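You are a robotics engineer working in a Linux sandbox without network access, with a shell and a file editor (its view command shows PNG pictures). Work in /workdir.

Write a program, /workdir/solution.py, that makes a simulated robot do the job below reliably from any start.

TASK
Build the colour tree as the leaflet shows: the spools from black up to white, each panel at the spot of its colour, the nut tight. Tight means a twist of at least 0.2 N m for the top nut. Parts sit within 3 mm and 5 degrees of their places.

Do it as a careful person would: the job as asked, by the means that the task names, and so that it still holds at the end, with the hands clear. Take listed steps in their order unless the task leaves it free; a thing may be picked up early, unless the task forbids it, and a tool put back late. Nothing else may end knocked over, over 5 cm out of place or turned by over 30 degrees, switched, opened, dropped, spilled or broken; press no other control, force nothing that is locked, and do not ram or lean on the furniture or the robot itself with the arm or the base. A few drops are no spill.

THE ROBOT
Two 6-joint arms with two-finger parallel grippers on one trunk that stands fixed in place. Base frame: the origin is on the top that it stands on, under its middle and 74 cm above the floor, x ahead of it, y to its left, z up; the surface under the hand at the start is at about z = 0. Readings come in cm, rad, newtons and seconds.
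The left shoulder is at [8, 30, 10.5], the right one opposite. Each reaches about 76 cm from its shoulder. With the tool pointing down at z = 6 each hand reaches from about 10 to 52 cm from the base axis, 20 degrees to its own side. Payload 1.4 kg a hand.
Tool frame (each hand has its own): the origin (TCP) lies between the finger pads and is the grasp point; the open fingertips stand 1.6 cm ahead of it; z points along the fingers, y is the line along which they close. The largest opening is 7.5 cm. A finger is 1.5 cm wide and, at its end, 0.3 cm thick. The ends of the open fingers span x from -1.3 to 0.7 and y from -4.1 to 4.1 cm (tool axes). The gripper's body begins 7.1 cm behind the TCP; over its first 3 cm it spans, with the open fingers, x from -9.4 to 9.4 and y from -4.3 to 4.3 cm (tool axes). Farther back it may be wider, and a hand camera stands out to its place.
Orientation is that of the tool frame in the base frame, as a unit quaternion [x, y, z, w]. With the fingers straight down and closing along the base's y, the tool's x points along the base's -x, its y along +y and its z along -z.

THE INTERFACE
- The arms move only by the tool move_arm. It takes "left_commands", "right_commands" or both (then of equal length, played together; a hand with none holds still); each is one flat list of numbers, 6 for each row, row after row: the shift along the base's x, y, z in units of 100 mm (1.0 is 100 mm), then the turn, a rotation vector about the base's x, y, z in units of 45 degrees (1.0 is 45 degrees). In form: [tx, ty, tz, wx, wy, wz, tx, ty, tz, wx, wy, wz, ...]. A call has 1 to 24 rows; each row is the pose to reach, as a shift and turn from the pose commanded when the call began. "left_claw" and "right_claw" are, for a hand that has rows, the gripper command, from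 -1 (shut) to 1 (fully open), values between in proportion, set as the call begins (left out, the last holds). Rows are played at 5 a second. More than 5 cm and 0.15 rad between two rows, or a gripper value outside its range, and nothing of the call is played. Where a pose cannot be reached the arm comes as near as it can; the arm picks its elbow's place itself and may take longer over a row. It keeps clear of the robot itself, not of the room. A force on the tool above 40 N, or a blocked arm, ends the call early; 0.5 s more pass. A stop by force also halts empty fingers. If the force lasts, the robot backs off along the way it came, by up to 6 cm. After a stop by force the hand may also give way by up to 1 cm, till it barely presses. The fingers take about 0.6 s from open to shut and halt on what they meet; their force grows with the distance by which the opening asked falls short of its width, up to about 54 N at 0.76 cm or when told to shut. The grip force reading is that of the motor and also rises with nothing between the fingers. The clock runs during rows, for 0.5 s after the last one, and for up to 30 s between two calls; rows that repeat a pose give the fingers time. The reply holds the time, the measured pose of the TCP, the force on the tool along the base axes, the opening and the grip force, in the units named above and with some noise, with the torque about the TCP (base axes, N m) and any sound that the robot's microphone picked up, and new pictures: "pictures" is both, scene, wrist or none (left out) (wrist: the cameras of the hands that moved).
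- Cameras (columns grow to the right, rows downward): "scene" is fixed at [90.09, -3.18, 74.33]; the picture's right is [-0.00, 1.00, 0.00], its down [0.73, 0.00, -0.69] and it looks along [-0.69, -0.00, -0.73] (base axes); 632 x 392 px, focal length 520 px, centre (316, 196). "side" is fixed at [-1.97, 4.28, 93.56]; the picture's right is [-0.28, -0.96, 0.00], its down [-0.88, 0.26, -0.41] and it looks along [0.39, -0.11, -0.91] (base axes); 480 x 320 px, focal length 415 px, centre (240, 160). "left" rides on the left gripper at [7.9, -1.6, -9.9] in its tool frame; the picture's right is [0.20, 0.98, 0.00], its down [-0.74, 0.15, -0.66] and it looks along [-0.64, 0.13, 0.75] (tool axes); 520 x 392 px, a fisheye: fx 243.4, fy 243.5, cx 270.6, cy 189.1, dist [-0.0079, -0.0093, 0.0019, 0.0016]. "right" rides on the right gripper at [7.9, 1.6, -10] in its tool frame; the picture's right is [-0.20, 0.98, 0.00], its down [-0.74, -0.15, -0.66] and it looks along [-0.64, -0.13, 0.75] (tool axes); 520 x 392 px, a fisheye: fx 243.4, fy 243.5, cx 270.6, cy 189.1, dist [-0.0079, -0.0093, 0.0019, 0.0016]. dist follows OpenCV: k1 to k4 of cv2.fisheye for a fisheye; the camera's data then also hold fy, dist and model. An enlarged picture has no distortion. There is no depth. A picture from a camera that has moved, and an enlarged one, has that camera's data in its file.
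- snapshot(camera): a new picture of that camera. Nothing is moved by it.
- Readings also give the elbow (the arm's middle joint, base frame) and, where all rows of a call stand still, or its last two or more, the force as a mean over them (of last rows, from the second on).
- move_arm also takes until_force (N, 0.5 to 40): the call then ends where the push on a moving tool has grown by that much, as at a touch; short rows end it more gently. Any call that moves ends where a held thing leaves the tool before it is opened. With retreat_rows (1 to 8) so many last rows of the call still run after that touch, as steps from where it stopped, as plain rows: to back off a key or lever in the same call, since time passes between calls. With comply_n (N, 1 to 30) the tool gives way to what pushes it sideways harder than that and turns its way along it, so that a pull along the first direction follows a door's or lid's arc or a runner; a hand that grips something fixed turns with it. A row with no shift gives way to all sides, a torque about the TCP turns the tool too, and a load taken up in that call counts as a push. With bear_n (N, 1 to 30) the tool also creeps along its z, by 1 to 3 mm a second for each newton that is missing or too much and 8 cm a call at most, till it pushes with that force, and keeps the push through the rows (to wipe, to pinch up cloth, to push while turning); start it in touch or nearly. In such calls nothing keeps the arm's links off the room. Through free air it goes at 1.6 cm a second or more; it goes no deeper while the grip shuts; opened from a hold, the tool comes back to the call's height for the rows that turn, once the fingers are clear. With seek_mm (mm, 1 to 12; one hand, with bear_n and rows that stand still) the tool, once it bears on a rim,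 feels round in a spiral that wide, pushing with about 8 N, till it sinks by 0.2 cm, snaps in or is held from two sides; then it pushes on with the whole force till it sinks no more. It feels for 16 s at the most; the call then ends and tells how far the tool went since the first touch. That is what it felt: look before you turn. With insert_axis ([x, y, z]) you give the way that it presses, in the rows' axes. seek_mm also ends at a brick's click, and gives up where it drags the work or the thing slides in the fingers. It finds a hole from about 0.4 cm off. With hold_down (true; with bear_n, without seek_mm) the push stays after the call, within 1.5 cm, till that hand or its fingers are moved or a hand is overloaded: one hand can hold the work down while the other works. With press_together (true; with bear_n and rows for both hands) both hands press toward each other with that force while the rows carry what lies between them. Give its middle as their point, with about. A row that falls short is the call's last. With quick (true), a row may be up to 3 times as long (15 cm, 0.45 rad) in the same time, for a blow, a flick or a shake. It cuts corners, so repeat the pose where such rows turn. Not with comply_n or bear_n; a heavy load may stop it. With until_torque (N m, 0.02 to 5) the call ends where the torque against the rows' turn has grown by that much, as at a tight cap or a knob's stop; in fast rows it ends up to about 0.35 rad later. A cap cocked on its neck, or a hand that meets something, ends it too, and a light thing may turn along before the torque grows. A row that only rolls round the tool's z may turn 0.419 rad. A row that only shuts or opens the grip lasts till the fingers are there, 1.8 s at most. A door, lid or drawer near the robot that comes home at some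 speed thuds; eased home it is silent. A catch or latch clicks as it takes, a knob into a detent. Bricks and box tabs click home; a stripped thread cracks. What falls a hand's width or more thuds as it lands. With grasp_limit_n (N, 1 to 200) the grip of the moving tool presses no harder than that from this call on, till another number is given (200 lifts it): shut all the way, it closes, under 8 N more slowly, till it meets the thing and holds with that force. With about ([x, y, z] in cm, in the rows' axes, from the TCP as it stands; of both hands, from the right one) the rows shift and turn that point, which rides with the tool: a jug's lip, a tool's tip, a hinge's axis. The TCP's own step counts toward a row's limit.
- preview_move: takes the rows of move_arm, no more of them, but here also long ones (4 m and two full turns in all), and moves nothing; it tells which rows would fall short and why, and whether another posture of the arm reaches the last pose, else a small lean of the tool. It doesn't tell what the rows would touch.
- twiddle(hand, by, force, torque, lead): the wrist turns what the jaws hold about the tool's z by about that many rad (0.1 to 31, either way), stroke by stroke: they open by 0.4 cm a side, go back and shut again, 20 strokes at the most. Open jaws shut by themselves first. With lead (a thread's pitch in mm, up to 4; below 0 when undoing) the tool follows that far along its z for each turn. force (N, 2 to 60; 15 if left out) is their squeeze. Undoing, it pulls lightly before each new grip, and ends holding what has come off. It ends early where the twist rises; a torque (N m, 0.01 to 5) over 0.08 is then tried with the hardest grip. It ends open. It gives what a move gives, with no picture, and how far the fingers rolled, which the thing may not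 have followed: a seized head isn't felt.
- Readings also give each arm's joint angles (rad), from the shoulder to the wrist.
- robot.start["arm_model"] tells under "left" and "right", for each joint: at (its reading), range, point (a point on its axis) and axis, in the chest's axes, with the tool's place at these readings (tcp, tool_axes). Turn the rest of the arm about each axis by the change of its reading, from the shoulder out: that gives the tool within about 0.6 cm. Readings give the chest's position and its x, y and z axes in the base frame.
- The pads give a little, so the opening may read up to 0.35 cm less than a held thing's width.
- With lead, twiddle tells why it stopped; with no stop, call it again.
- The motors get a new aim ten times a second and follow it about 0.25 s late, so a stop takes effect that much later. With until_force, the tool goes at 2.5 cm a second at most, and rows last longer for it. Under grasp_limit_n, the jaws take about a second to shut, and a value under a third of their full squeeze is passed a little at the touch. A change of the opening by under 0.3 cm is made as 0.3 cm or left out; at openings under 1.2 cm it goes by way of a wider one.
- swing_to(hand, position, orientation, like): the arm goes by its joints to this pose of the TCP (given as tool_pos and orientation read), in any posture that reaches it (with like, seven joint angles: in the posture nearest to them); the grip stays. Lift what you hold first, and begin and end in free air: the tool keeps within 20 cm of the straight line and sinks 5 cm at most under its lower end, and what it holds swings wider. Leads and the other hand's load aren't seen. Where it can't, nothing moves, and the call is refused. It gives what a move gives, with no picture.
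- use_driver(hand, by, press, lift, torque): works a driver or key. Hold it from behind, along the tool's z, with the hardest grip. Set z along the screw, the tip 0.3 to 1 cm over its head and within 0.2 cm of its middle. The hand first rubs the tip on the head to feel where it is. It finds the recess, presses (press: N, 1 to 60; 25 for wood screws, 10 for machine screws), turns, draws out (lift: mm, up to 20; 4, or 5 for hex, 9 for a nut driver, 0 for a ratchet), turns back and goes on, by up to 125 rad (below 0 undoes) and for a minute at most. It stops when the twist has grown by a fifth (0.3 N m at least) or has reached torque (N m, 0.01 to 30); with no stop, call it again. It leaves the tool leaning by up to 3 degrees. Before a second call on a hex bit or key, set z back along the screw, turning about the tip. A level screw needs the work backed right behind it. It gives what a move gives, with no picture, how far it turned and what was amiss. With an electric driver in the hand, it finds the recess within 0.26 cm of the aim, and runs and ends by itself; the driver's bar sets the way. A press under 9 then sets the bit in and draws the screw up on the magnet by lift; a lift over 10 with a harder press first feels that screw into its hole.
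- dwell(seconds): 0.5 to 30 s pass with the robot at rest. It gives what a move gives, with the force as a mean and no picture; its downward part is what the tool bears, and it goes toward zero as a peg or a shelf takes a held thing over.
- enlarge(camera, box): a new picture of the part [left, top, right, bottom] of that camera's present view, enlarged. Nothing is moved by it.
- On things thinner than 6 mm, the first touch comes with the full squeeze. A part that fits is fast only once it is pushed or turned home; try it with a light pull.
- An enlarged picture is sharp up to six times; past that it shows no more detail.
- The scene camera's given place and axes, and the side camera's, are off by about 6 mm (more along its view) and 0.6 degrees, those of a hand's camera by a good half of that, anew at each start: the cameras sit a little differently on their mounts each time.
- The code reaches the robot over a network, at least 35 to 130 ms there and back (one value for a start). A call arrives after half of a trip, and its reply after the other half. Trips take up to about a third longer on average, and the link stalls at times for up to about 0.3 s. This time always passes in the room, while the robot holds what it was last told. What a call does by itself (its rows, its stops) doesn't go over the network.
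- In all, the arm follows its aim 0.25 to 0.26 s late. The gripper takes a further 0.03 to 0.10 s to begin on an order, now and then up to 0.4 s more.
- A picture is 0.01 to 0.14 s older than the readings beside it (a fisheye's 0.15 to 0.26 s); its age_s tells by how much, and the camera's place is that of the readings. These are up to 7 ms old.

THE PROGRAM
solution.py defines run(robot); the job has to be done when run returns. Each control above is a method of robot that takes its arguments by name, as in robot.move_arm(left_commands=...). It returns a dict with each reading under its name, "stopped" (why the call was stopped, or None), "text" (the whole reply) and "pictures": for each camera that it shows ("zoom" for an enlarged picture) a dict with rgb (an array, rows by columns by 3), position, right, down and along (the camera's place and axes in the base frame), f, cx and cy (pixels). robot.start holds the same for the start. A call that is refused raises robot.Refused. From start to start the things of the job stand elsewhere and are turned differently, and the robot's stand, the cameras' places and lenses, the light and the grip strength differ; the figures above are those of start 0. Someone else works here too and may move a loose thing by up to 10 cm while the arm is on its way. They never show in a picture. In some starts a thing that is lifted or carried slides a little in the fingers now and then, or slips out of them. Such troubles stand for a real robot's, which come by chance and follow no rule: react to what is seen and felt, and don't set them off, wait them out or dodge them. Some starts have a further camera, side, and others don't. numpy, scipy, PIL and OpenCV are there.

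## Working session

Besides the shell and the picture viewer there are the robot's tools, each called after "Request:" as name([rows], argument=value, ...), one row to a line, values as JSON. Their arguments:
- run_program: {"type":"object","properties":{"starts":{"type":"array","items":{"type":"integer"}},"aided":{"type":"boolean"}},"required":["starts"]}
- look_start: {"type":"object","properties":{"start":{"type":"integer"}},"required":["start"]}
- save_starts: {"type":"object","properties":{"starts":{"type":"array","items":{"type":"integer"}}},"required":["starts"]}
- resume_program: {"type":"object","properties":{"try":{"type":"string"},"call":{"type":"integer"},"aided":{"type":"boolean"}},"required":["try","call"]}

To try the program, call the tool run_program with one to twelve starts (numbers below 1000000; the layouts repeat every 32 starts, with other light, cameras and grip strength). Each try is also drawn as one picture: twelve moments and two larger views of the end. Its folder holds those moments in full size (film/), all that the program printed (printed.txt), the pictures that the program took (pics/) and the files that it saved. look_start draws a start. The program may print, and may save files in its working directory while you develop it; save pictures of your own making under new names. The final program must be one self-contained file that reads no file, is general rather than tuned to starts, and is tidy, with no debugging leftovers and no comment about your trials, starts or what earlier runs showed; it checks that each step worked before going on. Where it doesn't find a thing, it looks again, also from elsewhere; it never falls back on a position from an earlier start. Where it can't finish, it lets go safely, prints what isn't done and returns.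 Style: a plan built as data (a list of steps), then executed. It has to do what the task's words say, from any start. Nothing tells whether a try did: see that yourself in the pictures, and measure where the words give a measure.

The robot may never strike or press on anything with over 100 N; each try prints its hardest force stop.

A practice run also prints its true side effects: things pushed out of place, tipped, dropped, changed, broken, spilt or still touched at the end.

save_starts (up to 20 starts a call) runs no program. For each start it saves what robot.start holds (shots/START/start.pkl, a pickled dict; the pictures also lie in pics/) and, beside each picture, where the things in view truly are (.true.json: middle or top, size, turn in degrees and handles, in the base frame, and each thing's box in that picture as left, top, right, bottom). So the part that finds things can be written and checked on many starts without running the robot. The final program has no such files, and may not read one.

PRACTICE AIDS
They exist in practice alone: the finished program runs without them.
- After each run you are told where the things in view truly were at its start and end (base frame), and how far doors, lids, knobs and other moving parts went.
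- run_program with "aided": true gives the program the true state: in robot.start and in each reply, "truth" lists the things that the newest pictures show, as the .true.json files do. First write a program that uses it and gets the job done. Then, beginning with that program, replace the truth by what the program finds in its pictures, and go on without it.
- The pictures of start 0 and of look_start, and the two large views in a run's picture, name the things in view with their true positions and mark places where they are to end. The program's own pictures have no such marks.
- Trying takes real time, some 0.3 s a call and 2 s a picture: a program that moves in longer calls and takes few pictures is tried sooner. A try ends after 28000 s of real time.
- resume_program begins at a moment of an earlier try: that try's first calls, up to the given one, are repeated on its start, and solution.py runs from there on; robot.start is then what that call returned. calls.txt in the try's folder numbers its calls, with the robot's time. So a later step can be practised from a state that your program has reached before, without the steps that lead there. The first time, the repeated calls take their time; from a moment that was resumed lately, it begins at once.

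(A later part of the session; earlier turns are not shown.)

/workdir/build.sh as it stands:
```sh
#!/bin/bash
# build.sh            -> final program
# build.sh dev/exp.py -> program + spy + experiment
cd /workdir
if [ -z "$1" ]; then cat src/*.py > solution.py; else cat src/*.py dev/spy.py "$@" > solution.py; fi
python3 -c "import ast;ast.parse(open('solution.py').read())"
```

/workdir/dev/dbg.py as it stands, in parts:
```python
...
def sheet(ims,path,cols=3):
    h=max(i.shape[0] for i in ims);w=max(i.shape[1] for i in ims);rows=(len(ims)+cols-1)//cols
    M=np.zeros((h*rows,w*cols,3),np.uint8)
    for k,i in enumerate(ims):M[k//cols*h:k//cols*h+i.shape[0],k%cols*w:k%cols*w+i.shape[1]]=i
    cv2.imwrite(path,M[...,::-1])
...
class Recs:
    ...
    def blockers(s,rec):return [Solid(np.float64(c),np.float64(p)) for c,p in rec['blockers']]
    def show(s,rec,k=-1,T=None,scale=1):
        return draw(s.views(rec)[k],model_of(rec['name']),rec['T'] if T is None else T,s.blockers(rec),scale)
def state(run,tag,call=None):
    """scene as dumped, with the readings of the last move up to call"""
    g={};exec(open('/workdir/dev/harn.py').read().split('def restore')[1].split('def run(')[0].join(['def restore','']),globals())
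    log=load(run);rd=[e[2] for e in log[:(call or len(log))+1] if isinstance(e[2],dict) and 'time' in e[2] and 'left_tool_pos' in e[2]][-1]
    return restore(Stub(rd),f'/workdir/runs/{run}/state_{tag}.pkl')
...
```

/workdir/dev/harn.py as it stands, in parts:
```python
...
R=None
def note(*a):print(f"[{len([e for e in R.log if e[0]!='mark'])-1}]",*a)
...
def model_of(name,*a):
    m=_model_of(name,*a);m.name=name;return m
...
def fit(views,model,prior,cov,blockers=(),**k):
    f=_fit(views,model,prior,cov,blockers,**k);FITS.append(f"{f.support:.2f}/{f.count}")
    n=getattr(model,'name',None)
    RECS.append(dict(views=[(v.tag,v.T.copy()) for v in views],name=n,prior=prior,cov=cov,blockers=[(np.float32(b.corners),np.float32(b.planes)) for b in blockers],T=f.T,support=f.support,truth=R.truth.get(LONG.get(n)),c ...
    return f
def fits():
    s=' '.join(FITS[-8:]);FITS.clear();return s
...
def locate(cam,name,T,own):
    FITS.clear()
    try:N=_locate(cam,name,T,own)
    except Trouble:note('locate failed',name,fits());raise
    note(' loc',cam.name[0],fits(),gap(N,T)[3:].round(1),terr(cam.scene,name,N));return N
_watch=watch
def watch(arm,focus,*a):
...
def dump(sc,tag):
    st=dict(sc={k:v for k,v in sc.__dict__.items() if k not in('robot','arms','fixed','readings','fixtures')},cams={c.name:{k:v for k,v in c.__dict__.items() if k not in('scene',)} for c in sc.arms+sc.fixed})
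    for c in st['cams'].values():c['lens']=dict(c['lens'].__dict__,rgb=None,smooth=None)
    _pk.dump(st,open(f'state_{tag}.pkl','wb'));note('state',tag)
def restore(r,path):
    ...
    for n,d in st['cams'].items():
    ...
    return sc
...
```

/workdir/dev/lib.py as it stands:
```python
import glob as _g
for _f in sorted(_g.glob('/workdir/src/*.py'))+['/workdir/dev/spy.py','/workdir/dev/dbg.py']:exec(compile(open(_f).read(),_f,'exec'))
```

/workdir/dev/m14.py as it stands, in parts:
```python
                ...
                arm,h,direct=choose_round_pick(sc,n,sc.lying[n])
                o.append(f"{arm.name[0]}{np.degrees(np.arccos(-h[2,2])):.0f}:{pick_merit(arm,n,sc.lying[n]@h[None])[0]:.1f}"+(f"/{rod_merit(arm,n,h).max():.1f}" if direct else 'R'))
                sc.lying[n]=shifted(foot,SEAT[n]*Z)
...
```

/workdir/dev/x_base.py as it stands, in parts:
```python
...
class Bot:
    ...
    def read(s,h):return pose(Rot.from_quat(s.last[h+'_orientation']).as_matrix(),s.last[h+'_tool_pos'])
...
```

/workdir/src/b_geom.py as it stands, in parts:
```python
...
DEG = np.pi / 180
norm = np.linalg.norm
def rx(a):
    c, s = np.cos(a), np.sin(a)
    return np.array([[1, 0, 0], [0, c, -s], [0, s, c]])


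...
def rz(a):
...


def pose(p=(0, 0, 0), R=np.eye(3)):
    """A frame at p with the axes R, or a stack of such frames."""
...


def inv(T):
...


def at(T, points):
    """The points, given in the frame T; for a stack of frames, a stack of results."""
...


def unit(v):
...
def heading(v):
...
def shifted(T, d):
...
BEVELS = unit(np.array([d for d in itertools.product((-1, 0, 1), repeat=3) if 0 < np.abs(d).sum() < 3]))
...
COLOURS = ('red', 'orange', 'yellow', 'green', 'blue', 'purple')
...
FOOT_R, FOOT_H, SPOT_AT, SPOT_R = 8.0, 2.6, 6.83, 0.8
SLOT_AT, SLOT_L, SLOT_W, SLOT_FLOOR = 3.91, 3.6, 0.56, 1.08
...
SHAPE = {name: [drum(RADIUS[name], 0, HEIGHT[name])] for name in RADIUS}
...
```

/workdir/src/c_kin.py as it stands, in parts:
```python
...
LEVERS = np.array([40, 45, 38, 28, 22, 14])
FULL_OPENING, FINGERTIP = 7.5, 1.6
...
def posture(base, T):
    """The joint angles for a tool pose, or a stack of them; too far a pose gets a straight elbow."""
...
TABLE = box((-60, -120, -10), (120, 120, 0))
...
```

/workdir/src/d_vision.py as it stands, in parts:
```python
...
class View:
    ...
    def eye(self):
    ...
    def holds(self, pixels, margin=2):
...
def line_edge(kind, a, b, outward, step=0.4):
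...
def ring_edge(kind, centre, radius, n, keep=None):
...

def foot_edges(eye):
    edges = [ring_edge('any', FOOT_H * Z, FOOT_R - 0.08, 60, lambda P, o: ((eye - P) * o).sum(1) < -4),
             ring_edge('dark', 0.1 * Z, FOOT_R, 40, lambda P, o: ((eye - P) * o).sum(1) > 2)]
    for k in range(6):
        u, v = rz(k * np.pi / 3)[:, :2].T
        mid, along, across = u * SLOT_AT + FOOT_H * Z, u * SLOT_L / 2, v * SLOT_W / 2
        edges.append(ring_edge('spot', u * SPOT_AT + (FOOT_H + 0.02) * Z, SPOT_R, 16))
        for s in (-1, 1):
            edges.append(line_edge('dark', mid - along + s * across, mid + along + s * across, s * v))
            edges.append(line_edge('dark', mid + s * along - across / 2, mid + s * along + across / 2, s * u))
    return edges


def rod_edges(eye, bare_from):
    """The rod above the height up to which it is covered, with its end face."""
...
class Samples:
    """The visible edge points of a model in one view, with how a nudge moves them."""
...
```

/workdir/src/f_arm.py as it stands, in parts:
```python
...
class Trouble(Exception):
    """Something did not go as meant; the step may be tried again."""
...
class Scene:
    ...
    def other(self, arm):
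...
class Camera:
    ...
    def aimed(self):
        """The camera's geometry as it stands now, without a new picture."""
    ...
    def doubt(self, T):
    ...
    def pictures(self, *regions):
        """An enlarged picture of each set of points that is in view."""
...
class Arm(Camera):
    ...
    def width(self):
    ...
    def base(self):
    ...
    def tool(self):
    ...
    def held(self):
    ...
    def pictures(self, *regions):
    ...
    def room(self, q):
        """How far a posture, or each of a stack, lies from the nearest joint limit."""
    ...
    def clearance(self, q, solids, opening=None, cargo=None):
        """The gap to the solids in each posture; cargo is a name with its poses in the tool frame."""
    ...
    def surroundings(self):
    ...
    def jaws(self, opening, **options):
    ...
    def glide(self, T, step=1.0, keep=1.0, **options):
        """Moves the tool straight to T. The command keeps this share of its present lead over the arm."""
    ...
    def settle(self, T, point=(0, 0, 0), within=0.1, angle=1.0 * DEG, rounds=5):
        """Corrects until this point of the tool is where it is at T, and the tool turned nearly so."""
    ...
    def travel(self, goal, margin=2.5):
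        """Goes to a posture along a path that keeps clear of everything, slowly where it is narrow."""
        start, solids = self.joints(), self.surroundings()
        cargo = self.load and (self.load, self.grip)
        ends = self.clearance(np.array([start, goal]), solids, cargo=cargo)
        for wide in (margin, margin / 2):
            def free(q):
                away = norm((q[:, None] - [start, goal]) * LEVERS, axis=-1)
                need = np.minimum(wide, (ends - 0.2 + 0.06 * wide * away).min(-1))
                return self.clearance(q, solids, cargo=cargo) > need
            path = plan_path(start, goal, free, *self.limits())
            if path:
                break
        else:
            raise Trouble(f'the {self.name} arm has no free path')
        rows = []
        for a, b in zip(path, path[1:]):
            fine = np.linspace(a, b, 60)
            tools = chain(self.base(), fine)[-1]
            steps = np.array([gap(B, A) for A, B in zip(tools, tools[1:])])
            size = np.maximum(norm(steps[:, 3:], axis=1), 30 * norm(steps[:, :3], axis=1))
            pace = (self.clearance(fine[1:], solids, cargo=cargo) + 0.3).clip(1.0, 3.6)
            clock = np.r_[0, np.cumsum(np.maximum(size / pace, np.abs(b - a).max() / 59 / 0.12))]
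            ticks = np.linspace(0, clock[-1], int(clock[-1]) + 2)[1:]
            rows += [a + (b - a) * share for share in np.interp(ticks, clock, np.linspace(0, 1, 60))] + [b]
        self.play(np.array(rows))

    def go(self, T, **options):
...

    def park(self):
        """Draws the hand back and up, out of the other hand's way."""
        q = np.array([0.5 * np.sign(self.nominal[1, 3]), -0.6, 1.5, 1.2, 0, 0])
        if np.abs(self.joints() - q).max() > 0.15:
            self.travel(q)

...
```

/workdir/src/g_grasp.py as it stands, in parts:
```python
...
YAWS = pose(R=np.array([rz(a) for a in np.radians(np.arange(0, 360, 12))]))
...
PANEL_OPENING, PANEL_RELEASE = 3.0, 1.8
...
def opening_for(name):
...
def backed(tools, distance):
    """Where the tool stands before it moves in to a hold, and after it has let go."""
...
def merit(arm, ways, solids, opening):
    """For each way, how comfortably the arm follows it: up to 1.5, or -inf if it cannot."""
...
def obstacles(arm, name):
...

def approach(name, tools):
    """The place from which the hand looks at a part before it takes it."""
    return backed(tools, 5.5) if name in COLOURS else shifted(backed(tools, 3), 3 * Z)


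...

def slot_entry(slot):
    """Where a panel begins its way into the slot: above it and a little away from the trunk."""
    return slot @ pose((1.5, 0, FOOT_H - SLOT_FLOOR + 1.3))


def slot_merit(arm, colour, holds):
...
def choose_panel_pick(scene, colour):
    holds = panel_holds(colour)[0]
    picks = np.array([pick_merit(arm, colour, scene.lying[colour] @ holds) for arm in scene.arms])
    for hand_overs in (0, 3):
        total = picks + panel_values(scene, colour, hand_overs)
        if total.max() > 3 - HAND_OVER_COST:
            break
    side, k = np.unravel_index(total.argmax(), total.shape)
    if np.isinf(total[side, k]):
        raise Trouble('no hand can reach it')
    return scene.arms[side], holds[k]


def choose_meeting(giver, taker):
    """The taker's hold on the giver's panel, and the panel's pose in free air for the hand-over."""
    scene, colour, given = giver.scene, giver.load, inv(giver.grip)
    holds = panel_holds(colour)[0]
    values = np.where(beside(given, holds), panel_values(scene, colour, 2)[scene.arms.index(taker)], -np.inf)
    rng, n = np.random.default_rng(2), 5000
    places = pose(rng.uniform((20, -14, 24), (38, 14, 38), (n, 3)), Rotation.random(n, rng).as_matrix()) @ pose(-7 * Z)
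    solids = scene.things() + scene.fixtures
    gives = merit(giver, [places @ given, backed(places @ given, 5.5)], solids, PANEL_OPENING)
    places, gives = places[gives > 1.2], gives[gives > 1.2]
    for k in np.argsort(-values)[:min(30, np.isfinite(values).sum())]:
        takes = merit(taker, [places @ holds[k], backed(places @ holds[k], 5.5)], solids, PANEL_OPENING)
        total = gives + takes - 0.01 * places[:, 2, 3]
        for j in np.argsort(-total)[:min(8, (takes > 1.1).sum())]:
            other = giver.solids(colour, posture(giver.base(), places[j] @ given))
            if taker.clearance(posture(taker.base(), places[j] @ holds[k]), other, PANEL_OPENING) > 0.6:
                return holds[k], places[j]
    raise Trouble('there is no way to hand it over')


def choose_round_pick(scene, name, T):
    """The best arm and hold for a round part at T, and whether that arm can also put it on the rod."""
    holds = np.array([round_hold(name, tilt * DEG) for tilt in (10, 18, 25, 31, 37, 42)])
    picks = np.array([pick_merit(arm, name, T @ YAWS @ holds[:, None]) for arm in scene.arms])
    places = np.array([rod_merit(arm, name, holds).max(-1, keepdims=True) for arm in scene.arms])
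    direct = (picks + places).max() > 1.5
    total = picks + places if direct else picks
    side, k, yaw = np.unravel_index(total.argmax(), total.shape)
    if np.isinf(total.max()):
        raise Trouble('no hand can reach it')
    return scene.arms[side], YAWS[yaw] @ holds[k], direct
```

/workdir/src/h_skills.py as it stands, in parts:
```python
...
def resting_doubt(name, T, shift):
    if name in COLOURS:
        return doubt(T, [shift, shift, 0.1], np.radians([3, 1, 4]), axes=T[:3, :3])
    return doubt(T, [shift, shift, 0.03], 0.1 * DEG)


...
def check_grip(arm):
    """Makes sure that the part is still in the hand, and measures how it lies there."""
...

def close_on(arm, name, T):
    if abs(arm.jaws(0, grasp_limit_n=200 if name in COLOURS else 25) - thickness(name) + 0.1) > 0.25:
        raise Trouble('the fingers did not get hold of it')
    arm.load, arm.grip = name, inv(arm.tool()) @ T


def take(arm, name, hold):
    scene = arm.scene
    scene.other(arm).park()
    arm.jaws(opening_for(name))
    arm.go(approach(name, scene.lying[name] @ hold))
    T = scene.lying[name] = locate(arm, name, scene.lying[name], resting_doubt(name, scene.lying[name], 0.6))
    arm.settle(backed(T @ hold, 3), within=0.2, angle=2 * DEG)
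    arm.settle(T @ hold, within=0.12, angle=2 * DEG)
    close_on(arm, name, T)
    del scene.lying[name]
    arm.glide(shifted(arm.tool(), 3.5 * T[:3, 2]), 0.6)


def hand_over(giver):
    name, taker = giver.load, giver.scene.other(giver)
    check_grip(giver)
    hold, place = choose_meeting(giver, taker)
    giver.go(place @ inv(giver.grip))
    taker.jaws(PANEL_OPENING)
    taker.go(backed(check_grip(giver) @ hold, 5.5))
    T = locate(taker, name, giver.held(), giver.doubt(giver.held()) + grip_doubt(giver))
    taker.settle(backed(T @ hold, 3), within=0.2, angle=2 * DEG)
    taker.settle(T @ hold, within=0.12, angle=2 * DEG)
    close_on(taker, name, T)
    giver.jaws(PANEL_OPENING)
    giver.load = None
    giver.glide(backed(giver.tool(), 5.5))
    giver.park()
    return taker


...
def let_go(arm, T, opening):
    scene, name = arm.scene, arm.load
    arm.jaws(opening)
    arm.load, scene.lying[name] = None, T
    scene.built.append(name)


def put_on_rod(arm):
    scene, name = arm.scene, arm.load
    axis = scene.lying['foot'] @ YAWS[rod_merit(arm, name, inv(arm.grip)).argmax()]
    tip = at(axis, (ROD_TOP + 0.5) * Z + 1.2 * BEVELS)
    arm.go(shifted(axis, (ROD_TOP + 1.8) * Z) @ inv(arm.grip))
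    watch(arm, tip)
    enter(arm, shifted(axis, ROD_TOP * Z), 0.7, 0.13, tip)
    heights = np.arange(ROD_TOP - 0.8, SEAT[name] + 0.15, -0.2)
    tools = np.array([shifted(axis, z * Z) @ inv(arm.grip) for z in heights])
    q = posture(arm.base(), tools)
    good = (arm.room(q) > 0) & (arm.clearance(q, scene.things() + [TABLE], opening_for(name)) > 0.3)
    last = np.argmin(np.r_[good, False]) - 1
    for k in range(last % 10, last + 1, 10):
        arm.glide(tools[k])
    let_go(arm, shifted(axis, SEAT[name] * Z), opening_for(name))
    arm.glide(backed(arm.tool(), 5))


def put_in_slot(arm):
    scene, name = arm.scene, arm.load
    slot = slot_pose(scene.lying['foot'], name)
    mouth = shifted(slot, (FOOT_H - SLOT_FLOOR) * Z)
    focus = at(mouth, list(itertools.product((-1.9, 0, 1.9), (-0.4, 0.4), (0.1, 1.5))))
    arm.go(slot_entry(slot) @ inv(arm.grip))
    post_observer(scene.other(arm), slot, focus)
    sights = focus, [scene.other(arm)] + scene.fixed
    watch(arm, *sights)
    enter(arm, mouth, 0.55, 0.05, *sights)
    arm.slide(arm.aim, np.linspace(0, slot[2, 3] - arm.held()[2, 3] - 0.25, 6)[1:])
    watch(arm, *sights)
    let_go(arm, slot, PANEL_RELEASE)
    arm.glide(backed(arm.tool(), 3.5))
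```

```bash
cd /workdir; export OMP_NUM_THREADS=1 OPENBLAS_NUM_THREADS=1; python3 - <<'E'
p='src/f_arm.py';s=open(p).read()
s=s.replace('''        for wide in (margin, margin / 2):
            def free(q):
                away = norm((q[:, None] - [start, goal]) * LEVERS, axis=-1)
                need = np.minimum(wide, (ends - 0.2 + 0.06 * wide * away).min(-1))
''','''        for wide in (margin, margin / 2, 0.6):
            def free(q):
                away = norm((q[:, None] - [start, goal]) * LEVERS, axis=-1)
                need = np.minimum(wide, (ends - 0.2 + 0.06 * (wide - 0.5) * away).min(-1))
''')
s=s.replace('''    def park(self):''','''    def withdraw(self):
        """Draws the open hand straight away from what is near it, backward or upward."""
        T, solids = self.tool(), self.surroundings()
        ways = unit(np.array([-T[:3, 2], Z - 2 * T[:3, 2], Z - T[:3, 2], 2 * Z - T[:3, 2], Z]))
        tools = pose(ways[:, None] * np.arange(0, 11, 0.7)[:, None]) @ T
        q = posture(self.base(), tools)
        free = self.clearance(q, solids)
        open_way = np.cumprod((self.room(q) > -0.03) & (free > np.minimum(free[0, 0] - 0.2, 0.8)), axis=1) > 0
        worth = np.where(open_way, free.clip(None, 2.6) - 0.01 * np.arange(free.shape[1]) - 0.03 * np.arange(5)[:, None], -9)
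        self.glide(tools[np.unravel_index(worth.argmax(), worth.shape)], 0.8)

    def park(self):''')
open(p,'w').write(s)
p='src/g_grasp.py';s=open(p).read()
a=s.index('def approach');b=s.index('def slot_entry')
s=s[:a]+'''def approach(name, holds):
    """From where the hand looks at a part before it moves in: its fingers are clear of the part there."""
    if name not in COLOURS:
        return shifted(backed(holds, 3), 3 * Z)
    distances = np.arange(5, 12.0)
    tips = at(holds[..., None, :, :] @ pose(-distances[:, None] * Z), [(0, 0, FINGERTIP), (-2, 0, 0), (-4, 0, -2), (-6, 0, -4)])
    return holds @ pose(-distances[(clearance(tips, 0, SHAPE[name]) > 1.8).argmax(-1)][..., None] * Z)


def pick_merit(arm, name, T, holds):
    solids = obstacles(arm, name) + ([TABLE] if name in COLOURS else [])
    return merit(arm, [T @ approach(name, holds), T @ holds, shifted(T @ holds, 3 * Z)], solids, opening_for(name))


'''+s[b:]
s=s.replace("pick_merit(arm, colour, scene.lying[colour] @ holds)","pick_merit(arm, colour, scene.lying[colour], holds)").replace("pick_merit(arm, name, T @ YAWS @ holds[:, None])","pick_merit(arm, name, T, YAWS @ holds[:, None])")
s=s.replace("backed(places @ given, 5.5)]","places @ approach(colour, given)]").replace("backed(places @ holds[k], 5.5)]","places @ approach(colour, holds[k])]")
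open(p,'w').write(s)
p='src/h_skills.py';s=open(p).read()
s=s.replace("arm.go(approach(name, scene.lying[name] @ hold))","arm.go(scene.lying[name] @ approach(name, hold))").replace("taker.go(backed(check_grip(giver) @ hold, 5.5))","taker.go(check_grip(giver) @ approach(name, hold))")
s=s.replace("    giver.glide(backed(giver.tool(), 5.5))\n","    giver.glide(giver.tool() @ giver.grip @ approach(name, inv(giver.grip)))\n")
s=s.replace("    arm.glide(backed(arm.tool(), 5))\n","").replace("    arm.glide(backed(arm.tool(), 3.5))\n","").replace("    scene.built.append(name)\n","    scene.built.append(name)\n    arm.withdraw()\n")
s=s.replace("    arm.settle(backed(T @ hold, 3), within=0.2, angle=2 * DEG)\n    arm.settle(T @ hold, within=0.12, angle=2 * DEG)\n    close_on(arm, name, T)","    close_on(arm, name, T, hold)")
s=s.replace("    taker.settle(backed(T @ hold, 3), within=0.2, angle=2 * DEG)\n    taker.settle(T @ hold, within=0.12, angle=2 * DEG)\n    close_on(taker, name, T)","    close_on(taker, name, T, hold)")
s=s.replace("def close_on(arm, name, T):\n","def close_on(arm, name, T, hold):\n    arm.settle(T @ (approach(name, hold) @ pose(Z) if name in COLOURS else backed(hold, 3)), within=0.3, angle=2 * DEG)\n    arm.settle(T @ hold, within=0.15, angle=2 * DEG)\n")
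s=s.replace("arm.held()[2, 3] - 0.25, 6)","arm.held()[2, 3] - 0.15, 6)")
open(p,'w').write(s)
p='dev/m14.py';s=open(p).read();s=s.replace("sc.lying[n]@h[None])","sc.lying[n],h[None])");open(p,'w').write(s)
E
cat > dev/e8.py <<'E'
def main(r):
    sc=restore(r,'/workdir/runs/015_start0/state_orange.pkl');sc.arms[1].withdraw()
    for n in ('red','purple','blue','green'):
        arm,h=choose_panel_pick(sc,n);note(n,arm.name)
        take(arm,n,h);check_grip(arm)
        while slot_merit(arm,n,inv(arm.grip))<0:
            arm=hand_over(arm);note('handed',arm.width());check_grip(arm)
        dump(sc,n+'_held')
        put_in_slot(arm);dump(sc,n)
    n='disc';arm,h,direct=choose_round_pick(sc,n,sc.lying[n]);note(n,arm.name,direct)
    take(arm,n,h);put_on_rod(arm);dump(sc,n)
E
./build.sh dev/harn.py dev/e8.py; python3 dev/m14.py 0 4 | sed -E 's/[lr][0-9]+:1\.[2-5]\/1\.[2-5] //g'
```

```text
{'red': 493, 'orange': 655, 'yellow': 707, 'green': 541, 'blue': 496, 'purple': 459}
0 yel r37+:1.5>l135->r-15+/0.9 ora l37+:1.5>r-60-/1.4 red r37+:1.5>l-60-/1.5 pur l37+:1.5>r180->l-60-/1.4 blu l30+:1.5>r180+>l-90->r30+/1.3 gre r30+:1.5/1.1 25
4 yel l75+:1.5>r-135+>l22+/1.3 ora l30+:1.4/0.8 red l75+:1.5>r-60-/1.5 pur l30+:1.5>r-135->l-45-/1.3 blu l15+:1.4/0.1 gre l37+:1.4/1.1 2
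```

Request:
resume_program(try="015_start0", call=543)

```text
start 0: the program ran to its end; ended at 784 s after 243 calls; force stops 0; side effects: ct rack0 tipped; ct blue is still touched; picture: runs/016_start0/film.png
truly, at the start (base frame, cm): colour tree foot middle [40.0, -3.3, 8.2], turned 161.0 degrees; black spool middle [8.1, -11.7, 1.2], turned -48.0 degrees; dark grey spool middle [21.2, 2.6, 1.2], turned 59.0 degrees; middle grey spool middle [30.2, -26.7, 1.2], turned -100.0 degrees; light grey spool middle [15.1, -3.5, 1.2], turned 4.0 degrees; white spool middle [16.7, 9.6, 1.2], turned -3.0 degrees; red colour panel middle [43.7, -25.5, 7.4], turned 11.0 degrees; orange colour panel middle [44.5, 19.7, 7.4], turned -33.0 degrees; yellow colour panel middle [44.9, -31.6, 7.4], turned 11.0 degrees; green colour panel middle [42.5, -19.5, 7.4], turned 11.0 degrees; blue colour panel middle [41.1, 14.5, 7.4], turned -33.0 degrees; purple colour panel middle [47.9, 25.1, 7.3], turned -33.0 degrees; top disc middle [25.2, 18.5, 0.4], turned -100.0 degrees; top nut middle [27.9, -36.2, 0.9], turned -19.0 degrees; slotted stand middle [43.3, 20.2, 1.1], turned -33.0 degrees; slotted stand middle [42.5, -26.0, 1.1], turned 11.0 degrees
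truly, at the end (base frame, cm): colour tree foot middle [40.0, -3.3, 8.2], turned 161.0 degrees; black spool middle [40.0, -3.3, 3.8], turned 18.0 degrees; dark grey spool middle [40.1, -3.3, 6.2], turned 41.0 degrees; middle grey spool middle [40.0, -3.3, 8.6], turned -115.0 degrees; light grey spool middle [40.0, -3.3, 11.0], turned 89.0 degrees; white spool middle [40.0, -3.3, 13.4], turned -55.0 degrees; red colour panel middle [34.5, -1.4, 7.8], turned 162.0 degrees; orange colour panel middle [35.6, -7.2, 7.8], turned -139.0 degrees; yellow colour panel middle [41.1, -9.0, 7.8], turned -79.0 degrees; green colour panel middle [42.5, -19.4, 7.4], turned 11.0 degrees; blue colour panel middle [36.3, 9.6, 28.1], turned -2.0 degrees; purple colour panel middle [38.9, 2.4, 7.8], turned 101.0 degrees; top disc middle [25.2, 18.5, 0.4], turned -100.0 degrees; top nut middle [27.9, -36.2, 0.9], turned -19.0 degrees; slotted stand middle [33.1, 4.4, 21.2], turned 0.0 degrees; leaflet middle [64.9, -8.3, 13.3], turned -89.0 degrees
[1] red right
[6]  loc r 0.67/212 [-0.1 -0.4 -0. ] 
[14]  loc r 0.78/194 [ 0.1  0.1 -0. ] 
[16]  loc r 0.78/194 [-0. -0. -0.] 
[20]  loc r 0.74/192 [-0.   0.1  0. ] 
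[24]  loc l 0.71/186 [-0.3 -0.4 -0. ] 
[31] handed 0.42
[33]  loc l 0.74/114 [0.1 0.1 0.1] 
[33] state red_held
[44]   w 0.70/460 2 [ 1.65 -0.12  2.62] [ 0.3 -0.3 -0.8] Fz 0
[54]   w 0.66/481 2 [ 0.21 -0.19  2.18] [-0.5 -0.1  0.2] Fz 1
[63]   w 0.67/484 2 [-0.   -0.01  1.82] [-0.6 -0.1  0.1] Fz 2
[72]   w 0.64/437 2 [-0.02 -0.    0.95] [-0.6 -0.1  0.1] Fz 1
[81]   w 0.56/261 2 [-0.07  0.    0.08] [-0.7  0.4 -0. ] Fz 6
[83] state red
[83] purple left
[89]  loc l 0.75/214 [ 0.2 -0.7  0. ] 
[96]  loc l 0.56/191 [-1.3  0.9 -0.5] 
[98]  loc l 0.58/193 [ 0.  -0.  -0.1] 
[103]  loc l 0.46/198 [-0.2 -0.5  0.1] 
[107]  loc r 0.52/242 [ 1.2 -1.7  0.1] 
[115] handed 0.42
[117]  loc r 0.52/126 [-0.2  0.  -0. ] 
[119]  loc r 0.54/120 [-0.1 -0.2 -0.1] 
[123]  loc r 0.53/118 [-0.1 -0.2 -0. ] 
[126]  loc l 0.83/153 [-0.1 -0.6 -0.2] 
[135] handed 0.42
[137]  loc l 0.77/137 [-0.1  0.2  0.3] 
[137] state purple_held
[155]   w 0.50/187 4 [ 1.54 -0.03  2.74] [0.3 0.6 0.5] Fz -2
[171]   w 0.51/178 4 [0.24 0.22 2.28] [ 0.1 -0.  -0.5] Fz 1
[186]   w 0.51/454 4 [ 0.01 -0.03  1.97] [-0.   0.1 -0.5] Fz 1
[201]   w 0.43/138 4 [ 0.02 -0.03  0.97] [ 0.1 -0.1 -0.4] Fz 2
[216]   w 0.42/140 4 [-0.05 -0.03  0.04] [ 0.5  0.1 -0.2] Fz 6
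[218] state purple
[218] blue left
[223]  loc l 0.68/218 [0.3 0.5 0.1] 
[234]  loc l 0.60/184 [ 0.5 -0.2 -0. ] 
[236]  loc l 0.63/180 [ 0.6 -0.3  0.1] 
[240]  loc l 0.65/168 [-0.5 -0.   0.1] 
[243] locate failed blue 0.11/178
Traceback (most recent call last):
  File "solution.py", line 1525, in run
    try:main(R)
        ~~~~^^^
  File "solution.py", line 1534, in main
    arm=hand_over(arm);note('handed',arm.width());check_grip(arm)
  File "solution.py", line 1344, in hand_over
    T = locate(taker, name, giver.held(), giver.doubt(giver.held()) + grip_doubt(giver))
  File "solution.py", line 1479, in locate
    try:N=_locate(cam,name,T,own)
          ~~~~~~~^^^^^^^^^^^^^^^^
  File "solution.py", line 1266, in locate
    raise Trouble(f'the {name} part is not where it was')
<run_path>.Trouble: the blue part is not where it was
```

```bash
cd /workdir; export OMP_NUM_THREADS=1; python3 - <<'E'
exec(open('dev/lib.py').read())
r=Recs('016_start0')
X_=[x for x in r.r if x['call'] in(6,14,89,96,223,234)]
for x in X_:
    T=x['T'];print(x['call'],x['name'],'lean x,y',(T[2,1]/DEG).round(1),(T[2,0]/DEG).round(1),T[:3,3])
sc=state('016_start0','purple');arm=sc.arms[0]
for i in range(222,233):
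    e=r.log[i]
    if e[0]=='move_arm':
        sc.readings=e[2];T=arm.tool();print(i,T[:3,3],'tool y z',(T[2,1]/DEG).round(1),(heading(T[:3,1])/DEG).round(1),e[2]['left_contact_force'],e[2]['left_gripper_width'])
sheet([r.show(x,1) for x in X_[3:]],'/tmp/a.png',3)
E
```

```text
6 red lean x,y -1.8 0.5 [ 41.64 -26.27   0.64]
14 red lean x,y -1.6 1.7 [ 42.31 -26.15   4.06]
89 purple lean x,y -4.7 0.6 [46.37 25.53  0.57]
96 purple lean x,y -4.0 -4.2 [46.02 26.87  3.67]
223 blue lean x,y 3.9 -0.2 [39.69 16.07  0.7 ]
234 blue lean x,y 3.5 1.5 [39.37 15.62  3.77]
224 [36.1  17.08 16.13] tool y z 3.7 56.6 [2.4, -1.5, 1.1] 3.02
225 [36.26 16.98 16.16] tool y z 3.8 56.6 [-1.8, 1.6, -2.0] 3.02
226 [39.25 15.54 11.27] tool y z 3.7 56.7 [-0.2, -0.3, 1.6] 3.02
227 [39.2  15.66 10.96] tool y z 3.7 56.7 [0.8, -1.3, 1.8] 3.02
228 [39.15 15.49 10.95] tool y z 3.8 56.7 [0.5, 0.0, 1.0] 3.02
229 [39.4  15.46 11.18] tool y z 3.7 57.0 [-2.2, 0.6, -1.0] 3.02
230 [39.18 15.61 10.99] tool y z 3.7 57.1 [1.8, -1.6, 1.3] 3.02
231 [39.15 15.66 10.97] tool y z 3.8 57.1 [2.9, -1.1, 0.7] 0.42
232 [38.56 15.43 14.06] tool y z 3.2 57.2 [0.2, 0.6, -4.6] 0.42
```

View /tmp/a.png

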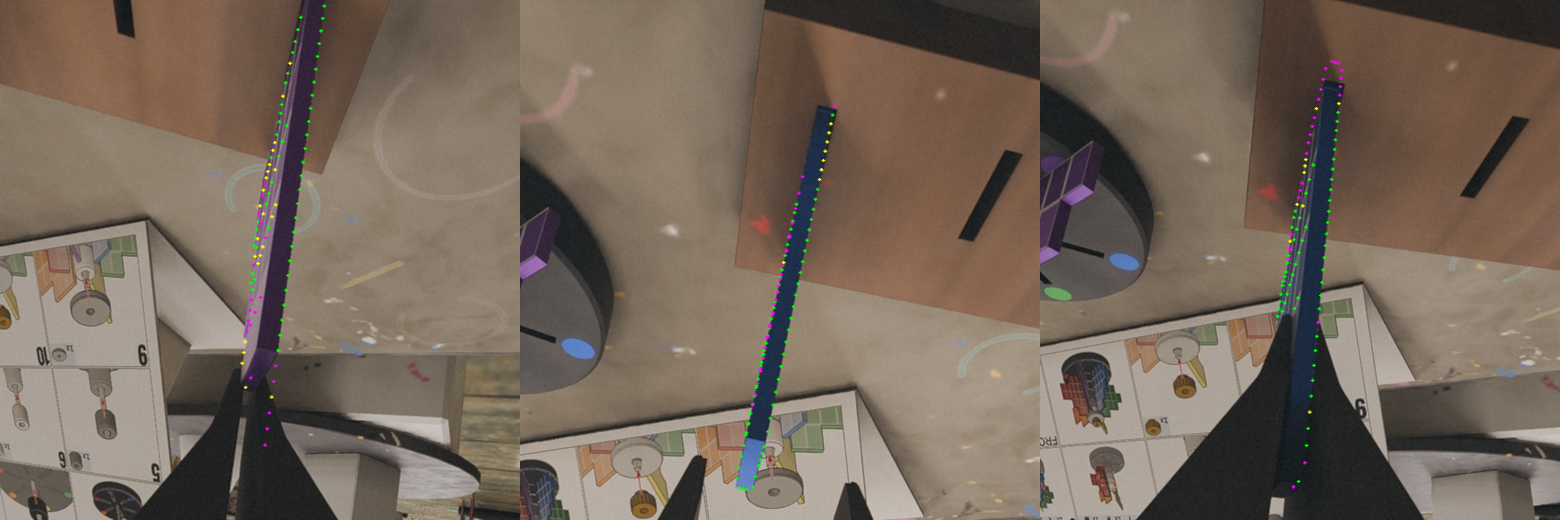

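```bash
cd /workdir; export OMP_NUM_THREADS=1 OPENBLAS_NUM_THREADS=1; python3 - <<'E'
p='src/d_vision.py';s=open(p).read()
s=s.replace('''def foot_edges(eye):''','''def slot_edges(middle, R, width):
    u, v = R[:, :2].T
    along, across = u * SLOT_L / 2, v * width / 2
    return [edge for s in (-1, 1) for edge in (
        line_edge('dark', middle - along + s * across, middle + along + s * across, s * v),
        line_edge('dark', middle + s * along - across / 2, middle + s * along + across / 2, s * u))]


def foot_edges(eye):''')
a=s.index("        u, v = rz(k * np.pi / 3)[:, :2].T");b=s.index("    return edges\n\n\ndef rod_edges")
s=s[:a]+'''        R = rz(k * np.pi / 3)
        edges.append(ring_edge('spot', R @ (SPOT_AT, 0, FOOT_H + 0.02), SPOT_R, 16))
        edges += slot_edges(R @ (SLOT_AT, 0, FOOT_H), R, SLOT_W)
'''+s[b:]
s=s.replace('''    if name in COLOURS:
        return lambda eye: (panel_edges''','''    if name == 'empty slot':
        return lambda eye: (slot_edges(1.6 * Z, np.eye(3), 0.62), [])
    if name in COLOURS:
        return lambda eye: (panel_edges''')
open(p,'w').write(s)
p='src/h_skills.py';s=open(p).read()
a=s.index('def take(');b=s.index('def hand_over')
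s=s[:a]+'''def upright(T):
    """A leaning panel's pose once it has been set straight in its slot."""
    return pose(at(T, 0.8 * Z) - 0.8 * Z, rz(heading(T[:3, 0])))


def slot_is_empty(arm, T):
    """Whether the slot of a stand lies open at T, as far as any camera can tell."""
    scene, model, told = arm.scene, model_of('empty slot'), []
    for camera in (arm, *scene.fixed):
        if len(Samples(camera.aimed(), model, T, scene.blockers()).uv) > 10:
            views = camera.pictures(at(T, 1.6 * Z + 2.5 * BEVELS))
            own = doubt(T, [0.3, 0.3, 0.05], np.radians([0.1, 0.1, 2]))
            told.append(fit(views, model, T, camera.doubt(T) + own, scene.blockers()).support > 0.5)
            if told[-1]:
                break
    return any(told) or not told


def draw_out(arm, T):
    """Pulls a panel out of its stand, which is light and comes along if the tab is canted."""
    for cant in (0, 2, -2):
        tool = T @ pose(R=rx(cant * DEG)) @ inv(arm.grip)
        if cant:
            arm.settle(tool, within=0.3)
        arm.glide(shifted(tool, 3.5 * Z), 0.4)
        if slot_is_empty(arm, T):
            return
        arm.glide(tool, 0.5)
    let_go(arm, T, PANEL_OPENING)
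    raise Trouble('it sticks in its stand')


def take(arm, name, hold):
    scene = arm.scene
    scene.other(arm).park()
    arm.jaws(opening_for(name))
    arm.go(upright(scene.lying[name]) @ approach(name, hold))
    scene.lying[name] = locate(arm, name, scene.lying[name], resting_doubt(name, scene.lying[name], 0.6))
    T = upright(scene.lying[name])
    close_on(arm, name, T, hold)
    del scene.lying[name]
    if name in COLOURS:
        draw_out(arm, T)
    else:
        arm.glide(shifted(arm.tool(), 3.5 * Z), 0.6)
    check_grip(arm)


'''+s[b:]
s=s.replace("within=0.3, angle=2 * DEG)\n    arm.settle(T @ hold, within=0.15, angle=2 * DEG)","within=0.3)\n    arm.settle(T @ hold, within=0.2, angle=1.3 * DEG)")
s=s.replace("    scene.built.append(name)\n    arm.withdraw()","    arm.withdraw()").replace("    scene, name = arm.scene, arm.load\n    arm.jaws(opening)\n    arm.load, scene.lying[name] = None, T","    arm.jaws(opening)\n    arm.scene.lying[arm.load], arm.load = T, None")
s=s.replace("opening_for(name))\n\n\ndef put_in_slot","opening_for(name))\n    scene.built.append(name)\n\n\ndef put_in_slot").replace("    let_go(arm, slot, PANEL_RELEASE)\n","    let_go(arm, slot, PANEL_RELEASE)\n    scene.built.append(name)\n")
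open(p,'w').write(s)
p='src/g_grasp.py';s=open(p).read()
open(p,'w').write(s)
p='dev/harn.py';s=open(p).read()
s=s.replace("_watch=watch","_empty=slot_is_empty\ndef slot_is_empty(arm,T):\n    FITS.clear();a=_empty(arm,T);note(' empty',a,fits(),'cant',round(arm.held()[2,1]/DEG,1));return a\n_watch=watch")
open(p,'w').write(s)
E
cat > dev/e8.py <<'E'
def main(r):
    sc=restore(r,'/workdir/runs/016_start0/state_purple.pkl')
    for n in ('blue','green'):
        arm,h=choose_panel_pick(sc,n);note(n,arm.name)
        take(arm,n,h)
        while slot_merit(arm,n,inv(arm.grip))<0:
            arm=hand_over(arm);note('handed',arm.width());check_grip(arm)
        dump(sc,n+'_held')
        put_in_slot(arm);dump(sc,n)
    n='disc';arm,h,direct=choose_round_pick(sc,n,sc.lying[n]);note(n,arm.name,direct)
    take(arm,n,h);put_on_rod(arm);dump(sc,n)
E
./build.sh dev/harn.py dev/e8.py
```

```text
(no output)
```

Request:
resume_program(try="016_start0", call=761)

```text
start 0: the program ran to its end; ended at 761 s after 5 calls; force stops 0; side effects: ct rack0 tipped; picture: runs/017_start0/film.png
truly, at the start (base frame, cm): colour tree foot middle [40.0, -3.3, 8.2], turned 161.0 degrees; black spool middle [8.1, -11.7, 1.2], turned -48.0 degrees; dark grey spool middle [21.2, 2.6, 1.2], turned 59.0 degrees; middle grey spool middle [30.2, -26.7, 1.2], turned -100.0 degrees; light grey spool middle [15.1, -3.5, 1.2], turned 4.0 degrees; white spool middle [16.7, 9.6, 1.2], turned -3.0 degrees; red colour panel middle [43.7, -25.5, 7.4], turned 11.0 degrees; orange colour panel middle [44.5, 19.7, 7.4], turned -33.0 degrees; yellow colour panel middle [44.9, -31.6, 7.4], turned 11.0 degrees; green colour panel middle [42.5, -19.5, 7.4], turned 11.0 degrees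; blue colour panel middle [41.1, 14.5, 7.4], turned -33.0 degrees; purple colour panel middle [47.9, 25.1, 7.3], turned -33.0 degrees; top disc middle [25.2, 18.5, 0.4], turned -100.0 degrees; top nut middle [27.9, -36.2, 0.9], turned -19.0 degrees; slotted stand middle [43.3, 20.2, 1.1], turned -33.0 degrees; slotted stand middle [42.5, -26.0, 1.1], turned 11.0 degrees
truly, at the end (base frame, cm): colour tree foot middle [40.0, -3.3, 8.2], turned 161.0 degrees; black spool middle [40.0, -3.3, 3.8], turned 18.0 degrees; dark grey spool middle [40.1, -3.3, 6.2], turned 41.0 degrees; middle grey spool middle [40.0, -3.3, 8.6], turned -115.0 degrees; light grey spool middle [40.0, -3.3, 11.0], turned 89.0 degrees; white spool middle [40.0, -3.3, 13.4], turned -55.0 degrees; red colour panel middle [34.5, -1.4, 7.8], turned 162.0 degrees; orange colour panel middle [35.6, -7.2, 7.8], turned -139.0 degrees; yellow colour panel middle [41.1, -9.0, 7.8], turned -79.0 degrees; green colour panel middle [42.5, -19.4, 7.4], turned 11.0 degrees; blue colour panel middle [25.9, 15.0, 1.1], turned -149.0 degrees; purple colour panel middle [31.5, 22.7, 0.3], turned -134.0 degrees; top disc middle [25.1, 18.5, 0.4], turned -99.0 degrees; top nut middle [27.9, -36.2, 0.9], turned -19.0 degrees; slotted stand middle [34.9, 14.5, 1.6], turned 150.0 degrees; leaflet middle [64.9, -8.3, 13.3], turned -89.0 degrees
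[0] blue left
[5] locate failed blue 0.01/206
Traceback (most recent call last):
  File "solution.py", line 1572, in run
    try:main(R)
        ~~~~^^^
  File "solution.py", line 1579, in main
    take(arm,n,h)
    ~~~~^^^^^^^^^
  File "solution.py", line 1370, in take
    scene.lying[name] = locate(arm, name, scene.lying[name], resting_doubt(name, scene.lying[name], 0.6))
                        ~~~~~~^^^^^^^^^^^^^^^^^^^^^^^^^^^^^^^^^^^^^^^^^^^^^^^^^^^^^^^^^^^^^^^^^^^^^^^^^^^
  File "solution.py", line 1523, in locate
    try:N=_locate(cam,name,T,own)
          ~~~~~~~^^^^^^^^^^^^^^^^
  File "solution.py", line 1273, in locate
    raise Trouble(f'the {name} part is not where it was')
<run_path>.Trouble: the blue part is not where it was
```

```bash
cd /workdir; sed -i "s#016_start0/state_purple.pkl')#015_start0/state_orange.pkl');sc.arms[1].withdraw()#; s/for n in ('blue','green')/for n in ('red','purple','blue','green')/" dev/e8.py; ./build.sh dev/harn.py dev/e8.py
```

```text
(no output)
```

Request:
resume_program(try="015_start0", call=543)

```text
start 0: the program ran to its end; ended at 1022 s after 559 calls; force stops 0; side effects: ct crown is still touched; picture: runs/018_start0/film.png
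truly, at the start (base frame, cm): colour tree foot middle [40.0, -3.3, 8.2], turned 161.0 degrees; black spool middle [8.1, -11.7, 1.2], turned -48.0 degrees; dark grey spool middle [21.2, 2.6, 1.2], turned 59.0 degrees; middle grey spool middle [30.2, -26.7, 1.2], turned -100.0 degrees; light grey spool middle [15.1, -3.5, 1.2], turned 4.0 degrees; white spool middle [16.7, 9.6, 1.2], turned -3.0 degrees; red colour panel middle [43.7, -25.5, 7.4], turned 11.0 degrees; orange colour panel middle [44.5, 19.7, 7.4], turned -33.0 degrees; yellow colour panel middle [44.9, -31.6, 7.4], turned 11.0 degrees; green colour panel middle [42.5, -19.5, 7.4], turned 11.0 degrees; blue colour panel middle [41.1, 14.5, 7.4], turned -33.0 degrees; purple colour panel middle [47.9, 25.1, 7.3], turned -33.0 degrees; top disc middle [25.2, 18.5, 0.4], turned -100.0 degrees; top nut middle [27.9, -36.2, 0.9], turned -19.0 degrees; slotted stand middle [43.3, 20.2, 1.1], turned -33.0 degrees; slotted stand middle [42.5, -26.0, 1.1], turned 11.0 degrees
truly, at the end (base frame, cm): colour tree foot middle [40.0, -3.3, 8.2], turned 161.0 degrees; black spool middle [40.0, -3.3, 3.8], turned 16.0 degrees; dark grey spool middle [40.0, -3.3, 6.2], turned 40.0 degrees; middle grey spool middle [40.0, -3.3, 8.6], turned -116.0 degrees; light grey spool middle [40.0, -3.3, 11.0], turned 87.0 degrees; white spool middle [40.0, -3.3, 13.4], turned -57.0 degrees; red colour panel middle [34.5, -1.5, 7.8], turned 161.0 degrees; orange colour panel middle [35.6, -7.2, 7.8], turned -139.0 degrees; yellow colour panel middle [41.1, -9.0, 7.8], turned -79.0 degrees; green colour panel middle [45.6, -5.2, 7.8], turned -18.0 degrees; blue colour panel middle [44.4, 0.6, 7.8], turned 42.0 degrees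; purple colour panel middle [38.9, 2.5, 7.8], turned 101.0 degrees; top disc middle [39.9, -3.6, 17.0], turned -79.0 degrees; top nut middle [27.9, -36.2, 0.9], turned -19.0 degrees; leaflet middle [64.9, -8.3, 13.3], turned -89.0 degrees; slotted stand middle [42.7, -26.0, 1.1], turned 11.0 degrees
led blue 0.39/186
[331]  loc l 0.51/208 [-0.2  0.1  0.1] 
[340] handed 0.42
[342]  loc l 0.60/134 [0.1 0.2 0. ] 
[344]  loc l 0.60/134 [-0.1  0.   0. ] 
[348]  loc l 0.52/138 [-0.  -0.2 -0. ] 
[351]  loc r 0.62/180 [ 0.1  0.2 -0. ] 
[360] handed 0.4
[362]  loc r 0.45/218 [ 0.2 -0.3 -0.1] 
[362] state blue_held
[376]   w 0.60/483 3 [1.62 0.02 3.39] [ 0.5 -0.8  0.6] Fz 0
[389]   w 0.53/30 3 [-0.34  0.09  2.04] [-0.2  0.9  0.6] Fz 0
[401]   w 0.57/230 3 [-0.19  0.08  1.78] [-0.1  1.2  0.6] Fz 1
[413]   w 0.49/33 3 [0.14 0.06 1.88] [-0.2  1.1  0.6] Fz 1
[425]   w 0.56/33 3 [-0.05  0.06  1.76] [-0.2  1.2  0.6] Fz 0
[437]   w 0.53/36 3 [0.04 0.04 1.96] [-0.2  1.1  0.5] Fz 1
[449]   w 0.00/0 2 [-0.15  0.14  0.75] [0.2 1.4 0.7] Fz 2
[461]   w 0.00/0 2 [-0.14  0.12 -0.15] [0.  1.3 0.6] Fz 1
[463] state blue
[463] green right
[468]  loc r 0.59/216 [-0.1 -0.2  0. ] 
[474]  empty True 0.99/28 cant 0.0
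[476]  loc r 0.59/220 [ 0.3  0.  -0.1] 
[476] state green_held
[485]   w 0.74/242 2 [ 1.32 -0.03  3.02] [0.1 1.4 0.5] Fz -1
[494]   w 0.70/55 2 [-0.35 -0.26  1.84] [-0.7  0.9  0.4] Fz 2
[502]   w 0.70/217 2 [-0.12  0.1   1.78] [-0.6  0.9  0.4] Fz 1
[510]   w 0.70/218 2 [-0.09  0.11  1.94] [-0.5  0.8  0.4] Fz 2
[518]   w 0.72/72 2 [-0.03 -0.06  1.84] [-0.6  0.8  0.2] Fz 3
[526]   w 0.56/27 2 [-0.09 -0.08  0.98] [-0.5  1.   0.2] Fz 2
[534]   w 0.00/0 2 [-0.14 -0.1  -0.19] [-0.6  1.   0.1] Fz 2
[536] state green
[536] disc right True
[541]  loc r 0.80/228 [ 0.1  0.  -0.2] 
[548]  loc r 0.77/200 [-0.1  0.3  0. ] 
[553]   w 0.76/338 1 [-0.15  0.05 18.4 ] [0.5] Fz 0
[559] watch failed 0.62/29
):
  File "solution.py", line 1572, in run
    try:main(R)
        ~~~~^^^
  File "solution.py", line 1585, in main
    take(arm,n,h);put_on_rod(arm);dump(sc,n)
                  ~~~~~~~~~~^^^^^
  File "solution.py", line 1440, in put_on_rod
    enter(arm, shifted(axis, ROD_TOP * Z), 0.7, 0.13, tip)
    ~~~~~^^^^^^^^^^^^^^^^^^^^^^^^^^^^^^^^^^^^^^^^^^^^^^^^^
  File "solution.py", line 1420, in enter
    steer(arm, shifted(T, HOVER * Z), within, *sights)
    ~~~~~^^^^^^^^^^^^^^^^^^^^^^^^^^^^^^^^^^^^^^^^^^^^^
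  File "solution.py", line 1409, in steer
    miss = gap(T, watch(arm, *sights))
                  ~~~~~^^^^^^^^^^^^^^
  File "solution.py", line 1532, in watch
    try:N=_watch(arm,focus,*a)
          ~~~~~~^^^^^^^^^^^^^^
  File "solution.py", line 1315, in watch
    raise Trouble('no camera sees it together with the foot')
<run_path>.Trouble: no camera sees it together with the foot
```

```bash
cd /workdir; export OMP_NUM_THREADS=1; grep -n "empty\|failed" runs/018_start0/printed.txt; python3 - <<'E'
exec(open('dev/lib.py').read())
r=Recs('018_start0')
for x in r.r:
    if 438<x['call']<=449 or x['call']>545:print(x['call'],x['name'],round(x['support'],2),len(x['views']),end=' | ')
F=[x for x in r.r if x['name']=='foot' and 438<x['call']<=449]
D=[x for x in r.r if x['name']=='disc']
ims=[r.show(x,min(1,len(x['views'])-1)) for x in F[:3]]+[r.show(r.r[-1],0),r.show(r.r[-1],1),r.show(D[-1],2)]
sheet(ims,'/tmp/a.png',3)
E
```

```text
3:[13]  empty True 0.91/34 cant -0.1
23:[135]  empty True 0.88/31 cant 0.2
31:[164] locate failed purple 0.79/20
46:[301]  empty True 0.98/28 cant 0.1
54:[328] locate failed blue 0.39/186
75:[474]  empty True 0.99/28 cant 0.0
90:[559] watch failed 0.62/29
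442 foot 0.7 4 | 442 blue 0.0 4 | 446 foot 0.47 4 | 449 foot 0.73 3 | 449 blue 0.75 3 | 548 disc 0.77 2 | 553 foot 0.82 4 | 553 disc 0.76 4 | 559 foot 0.62 4 | 
```

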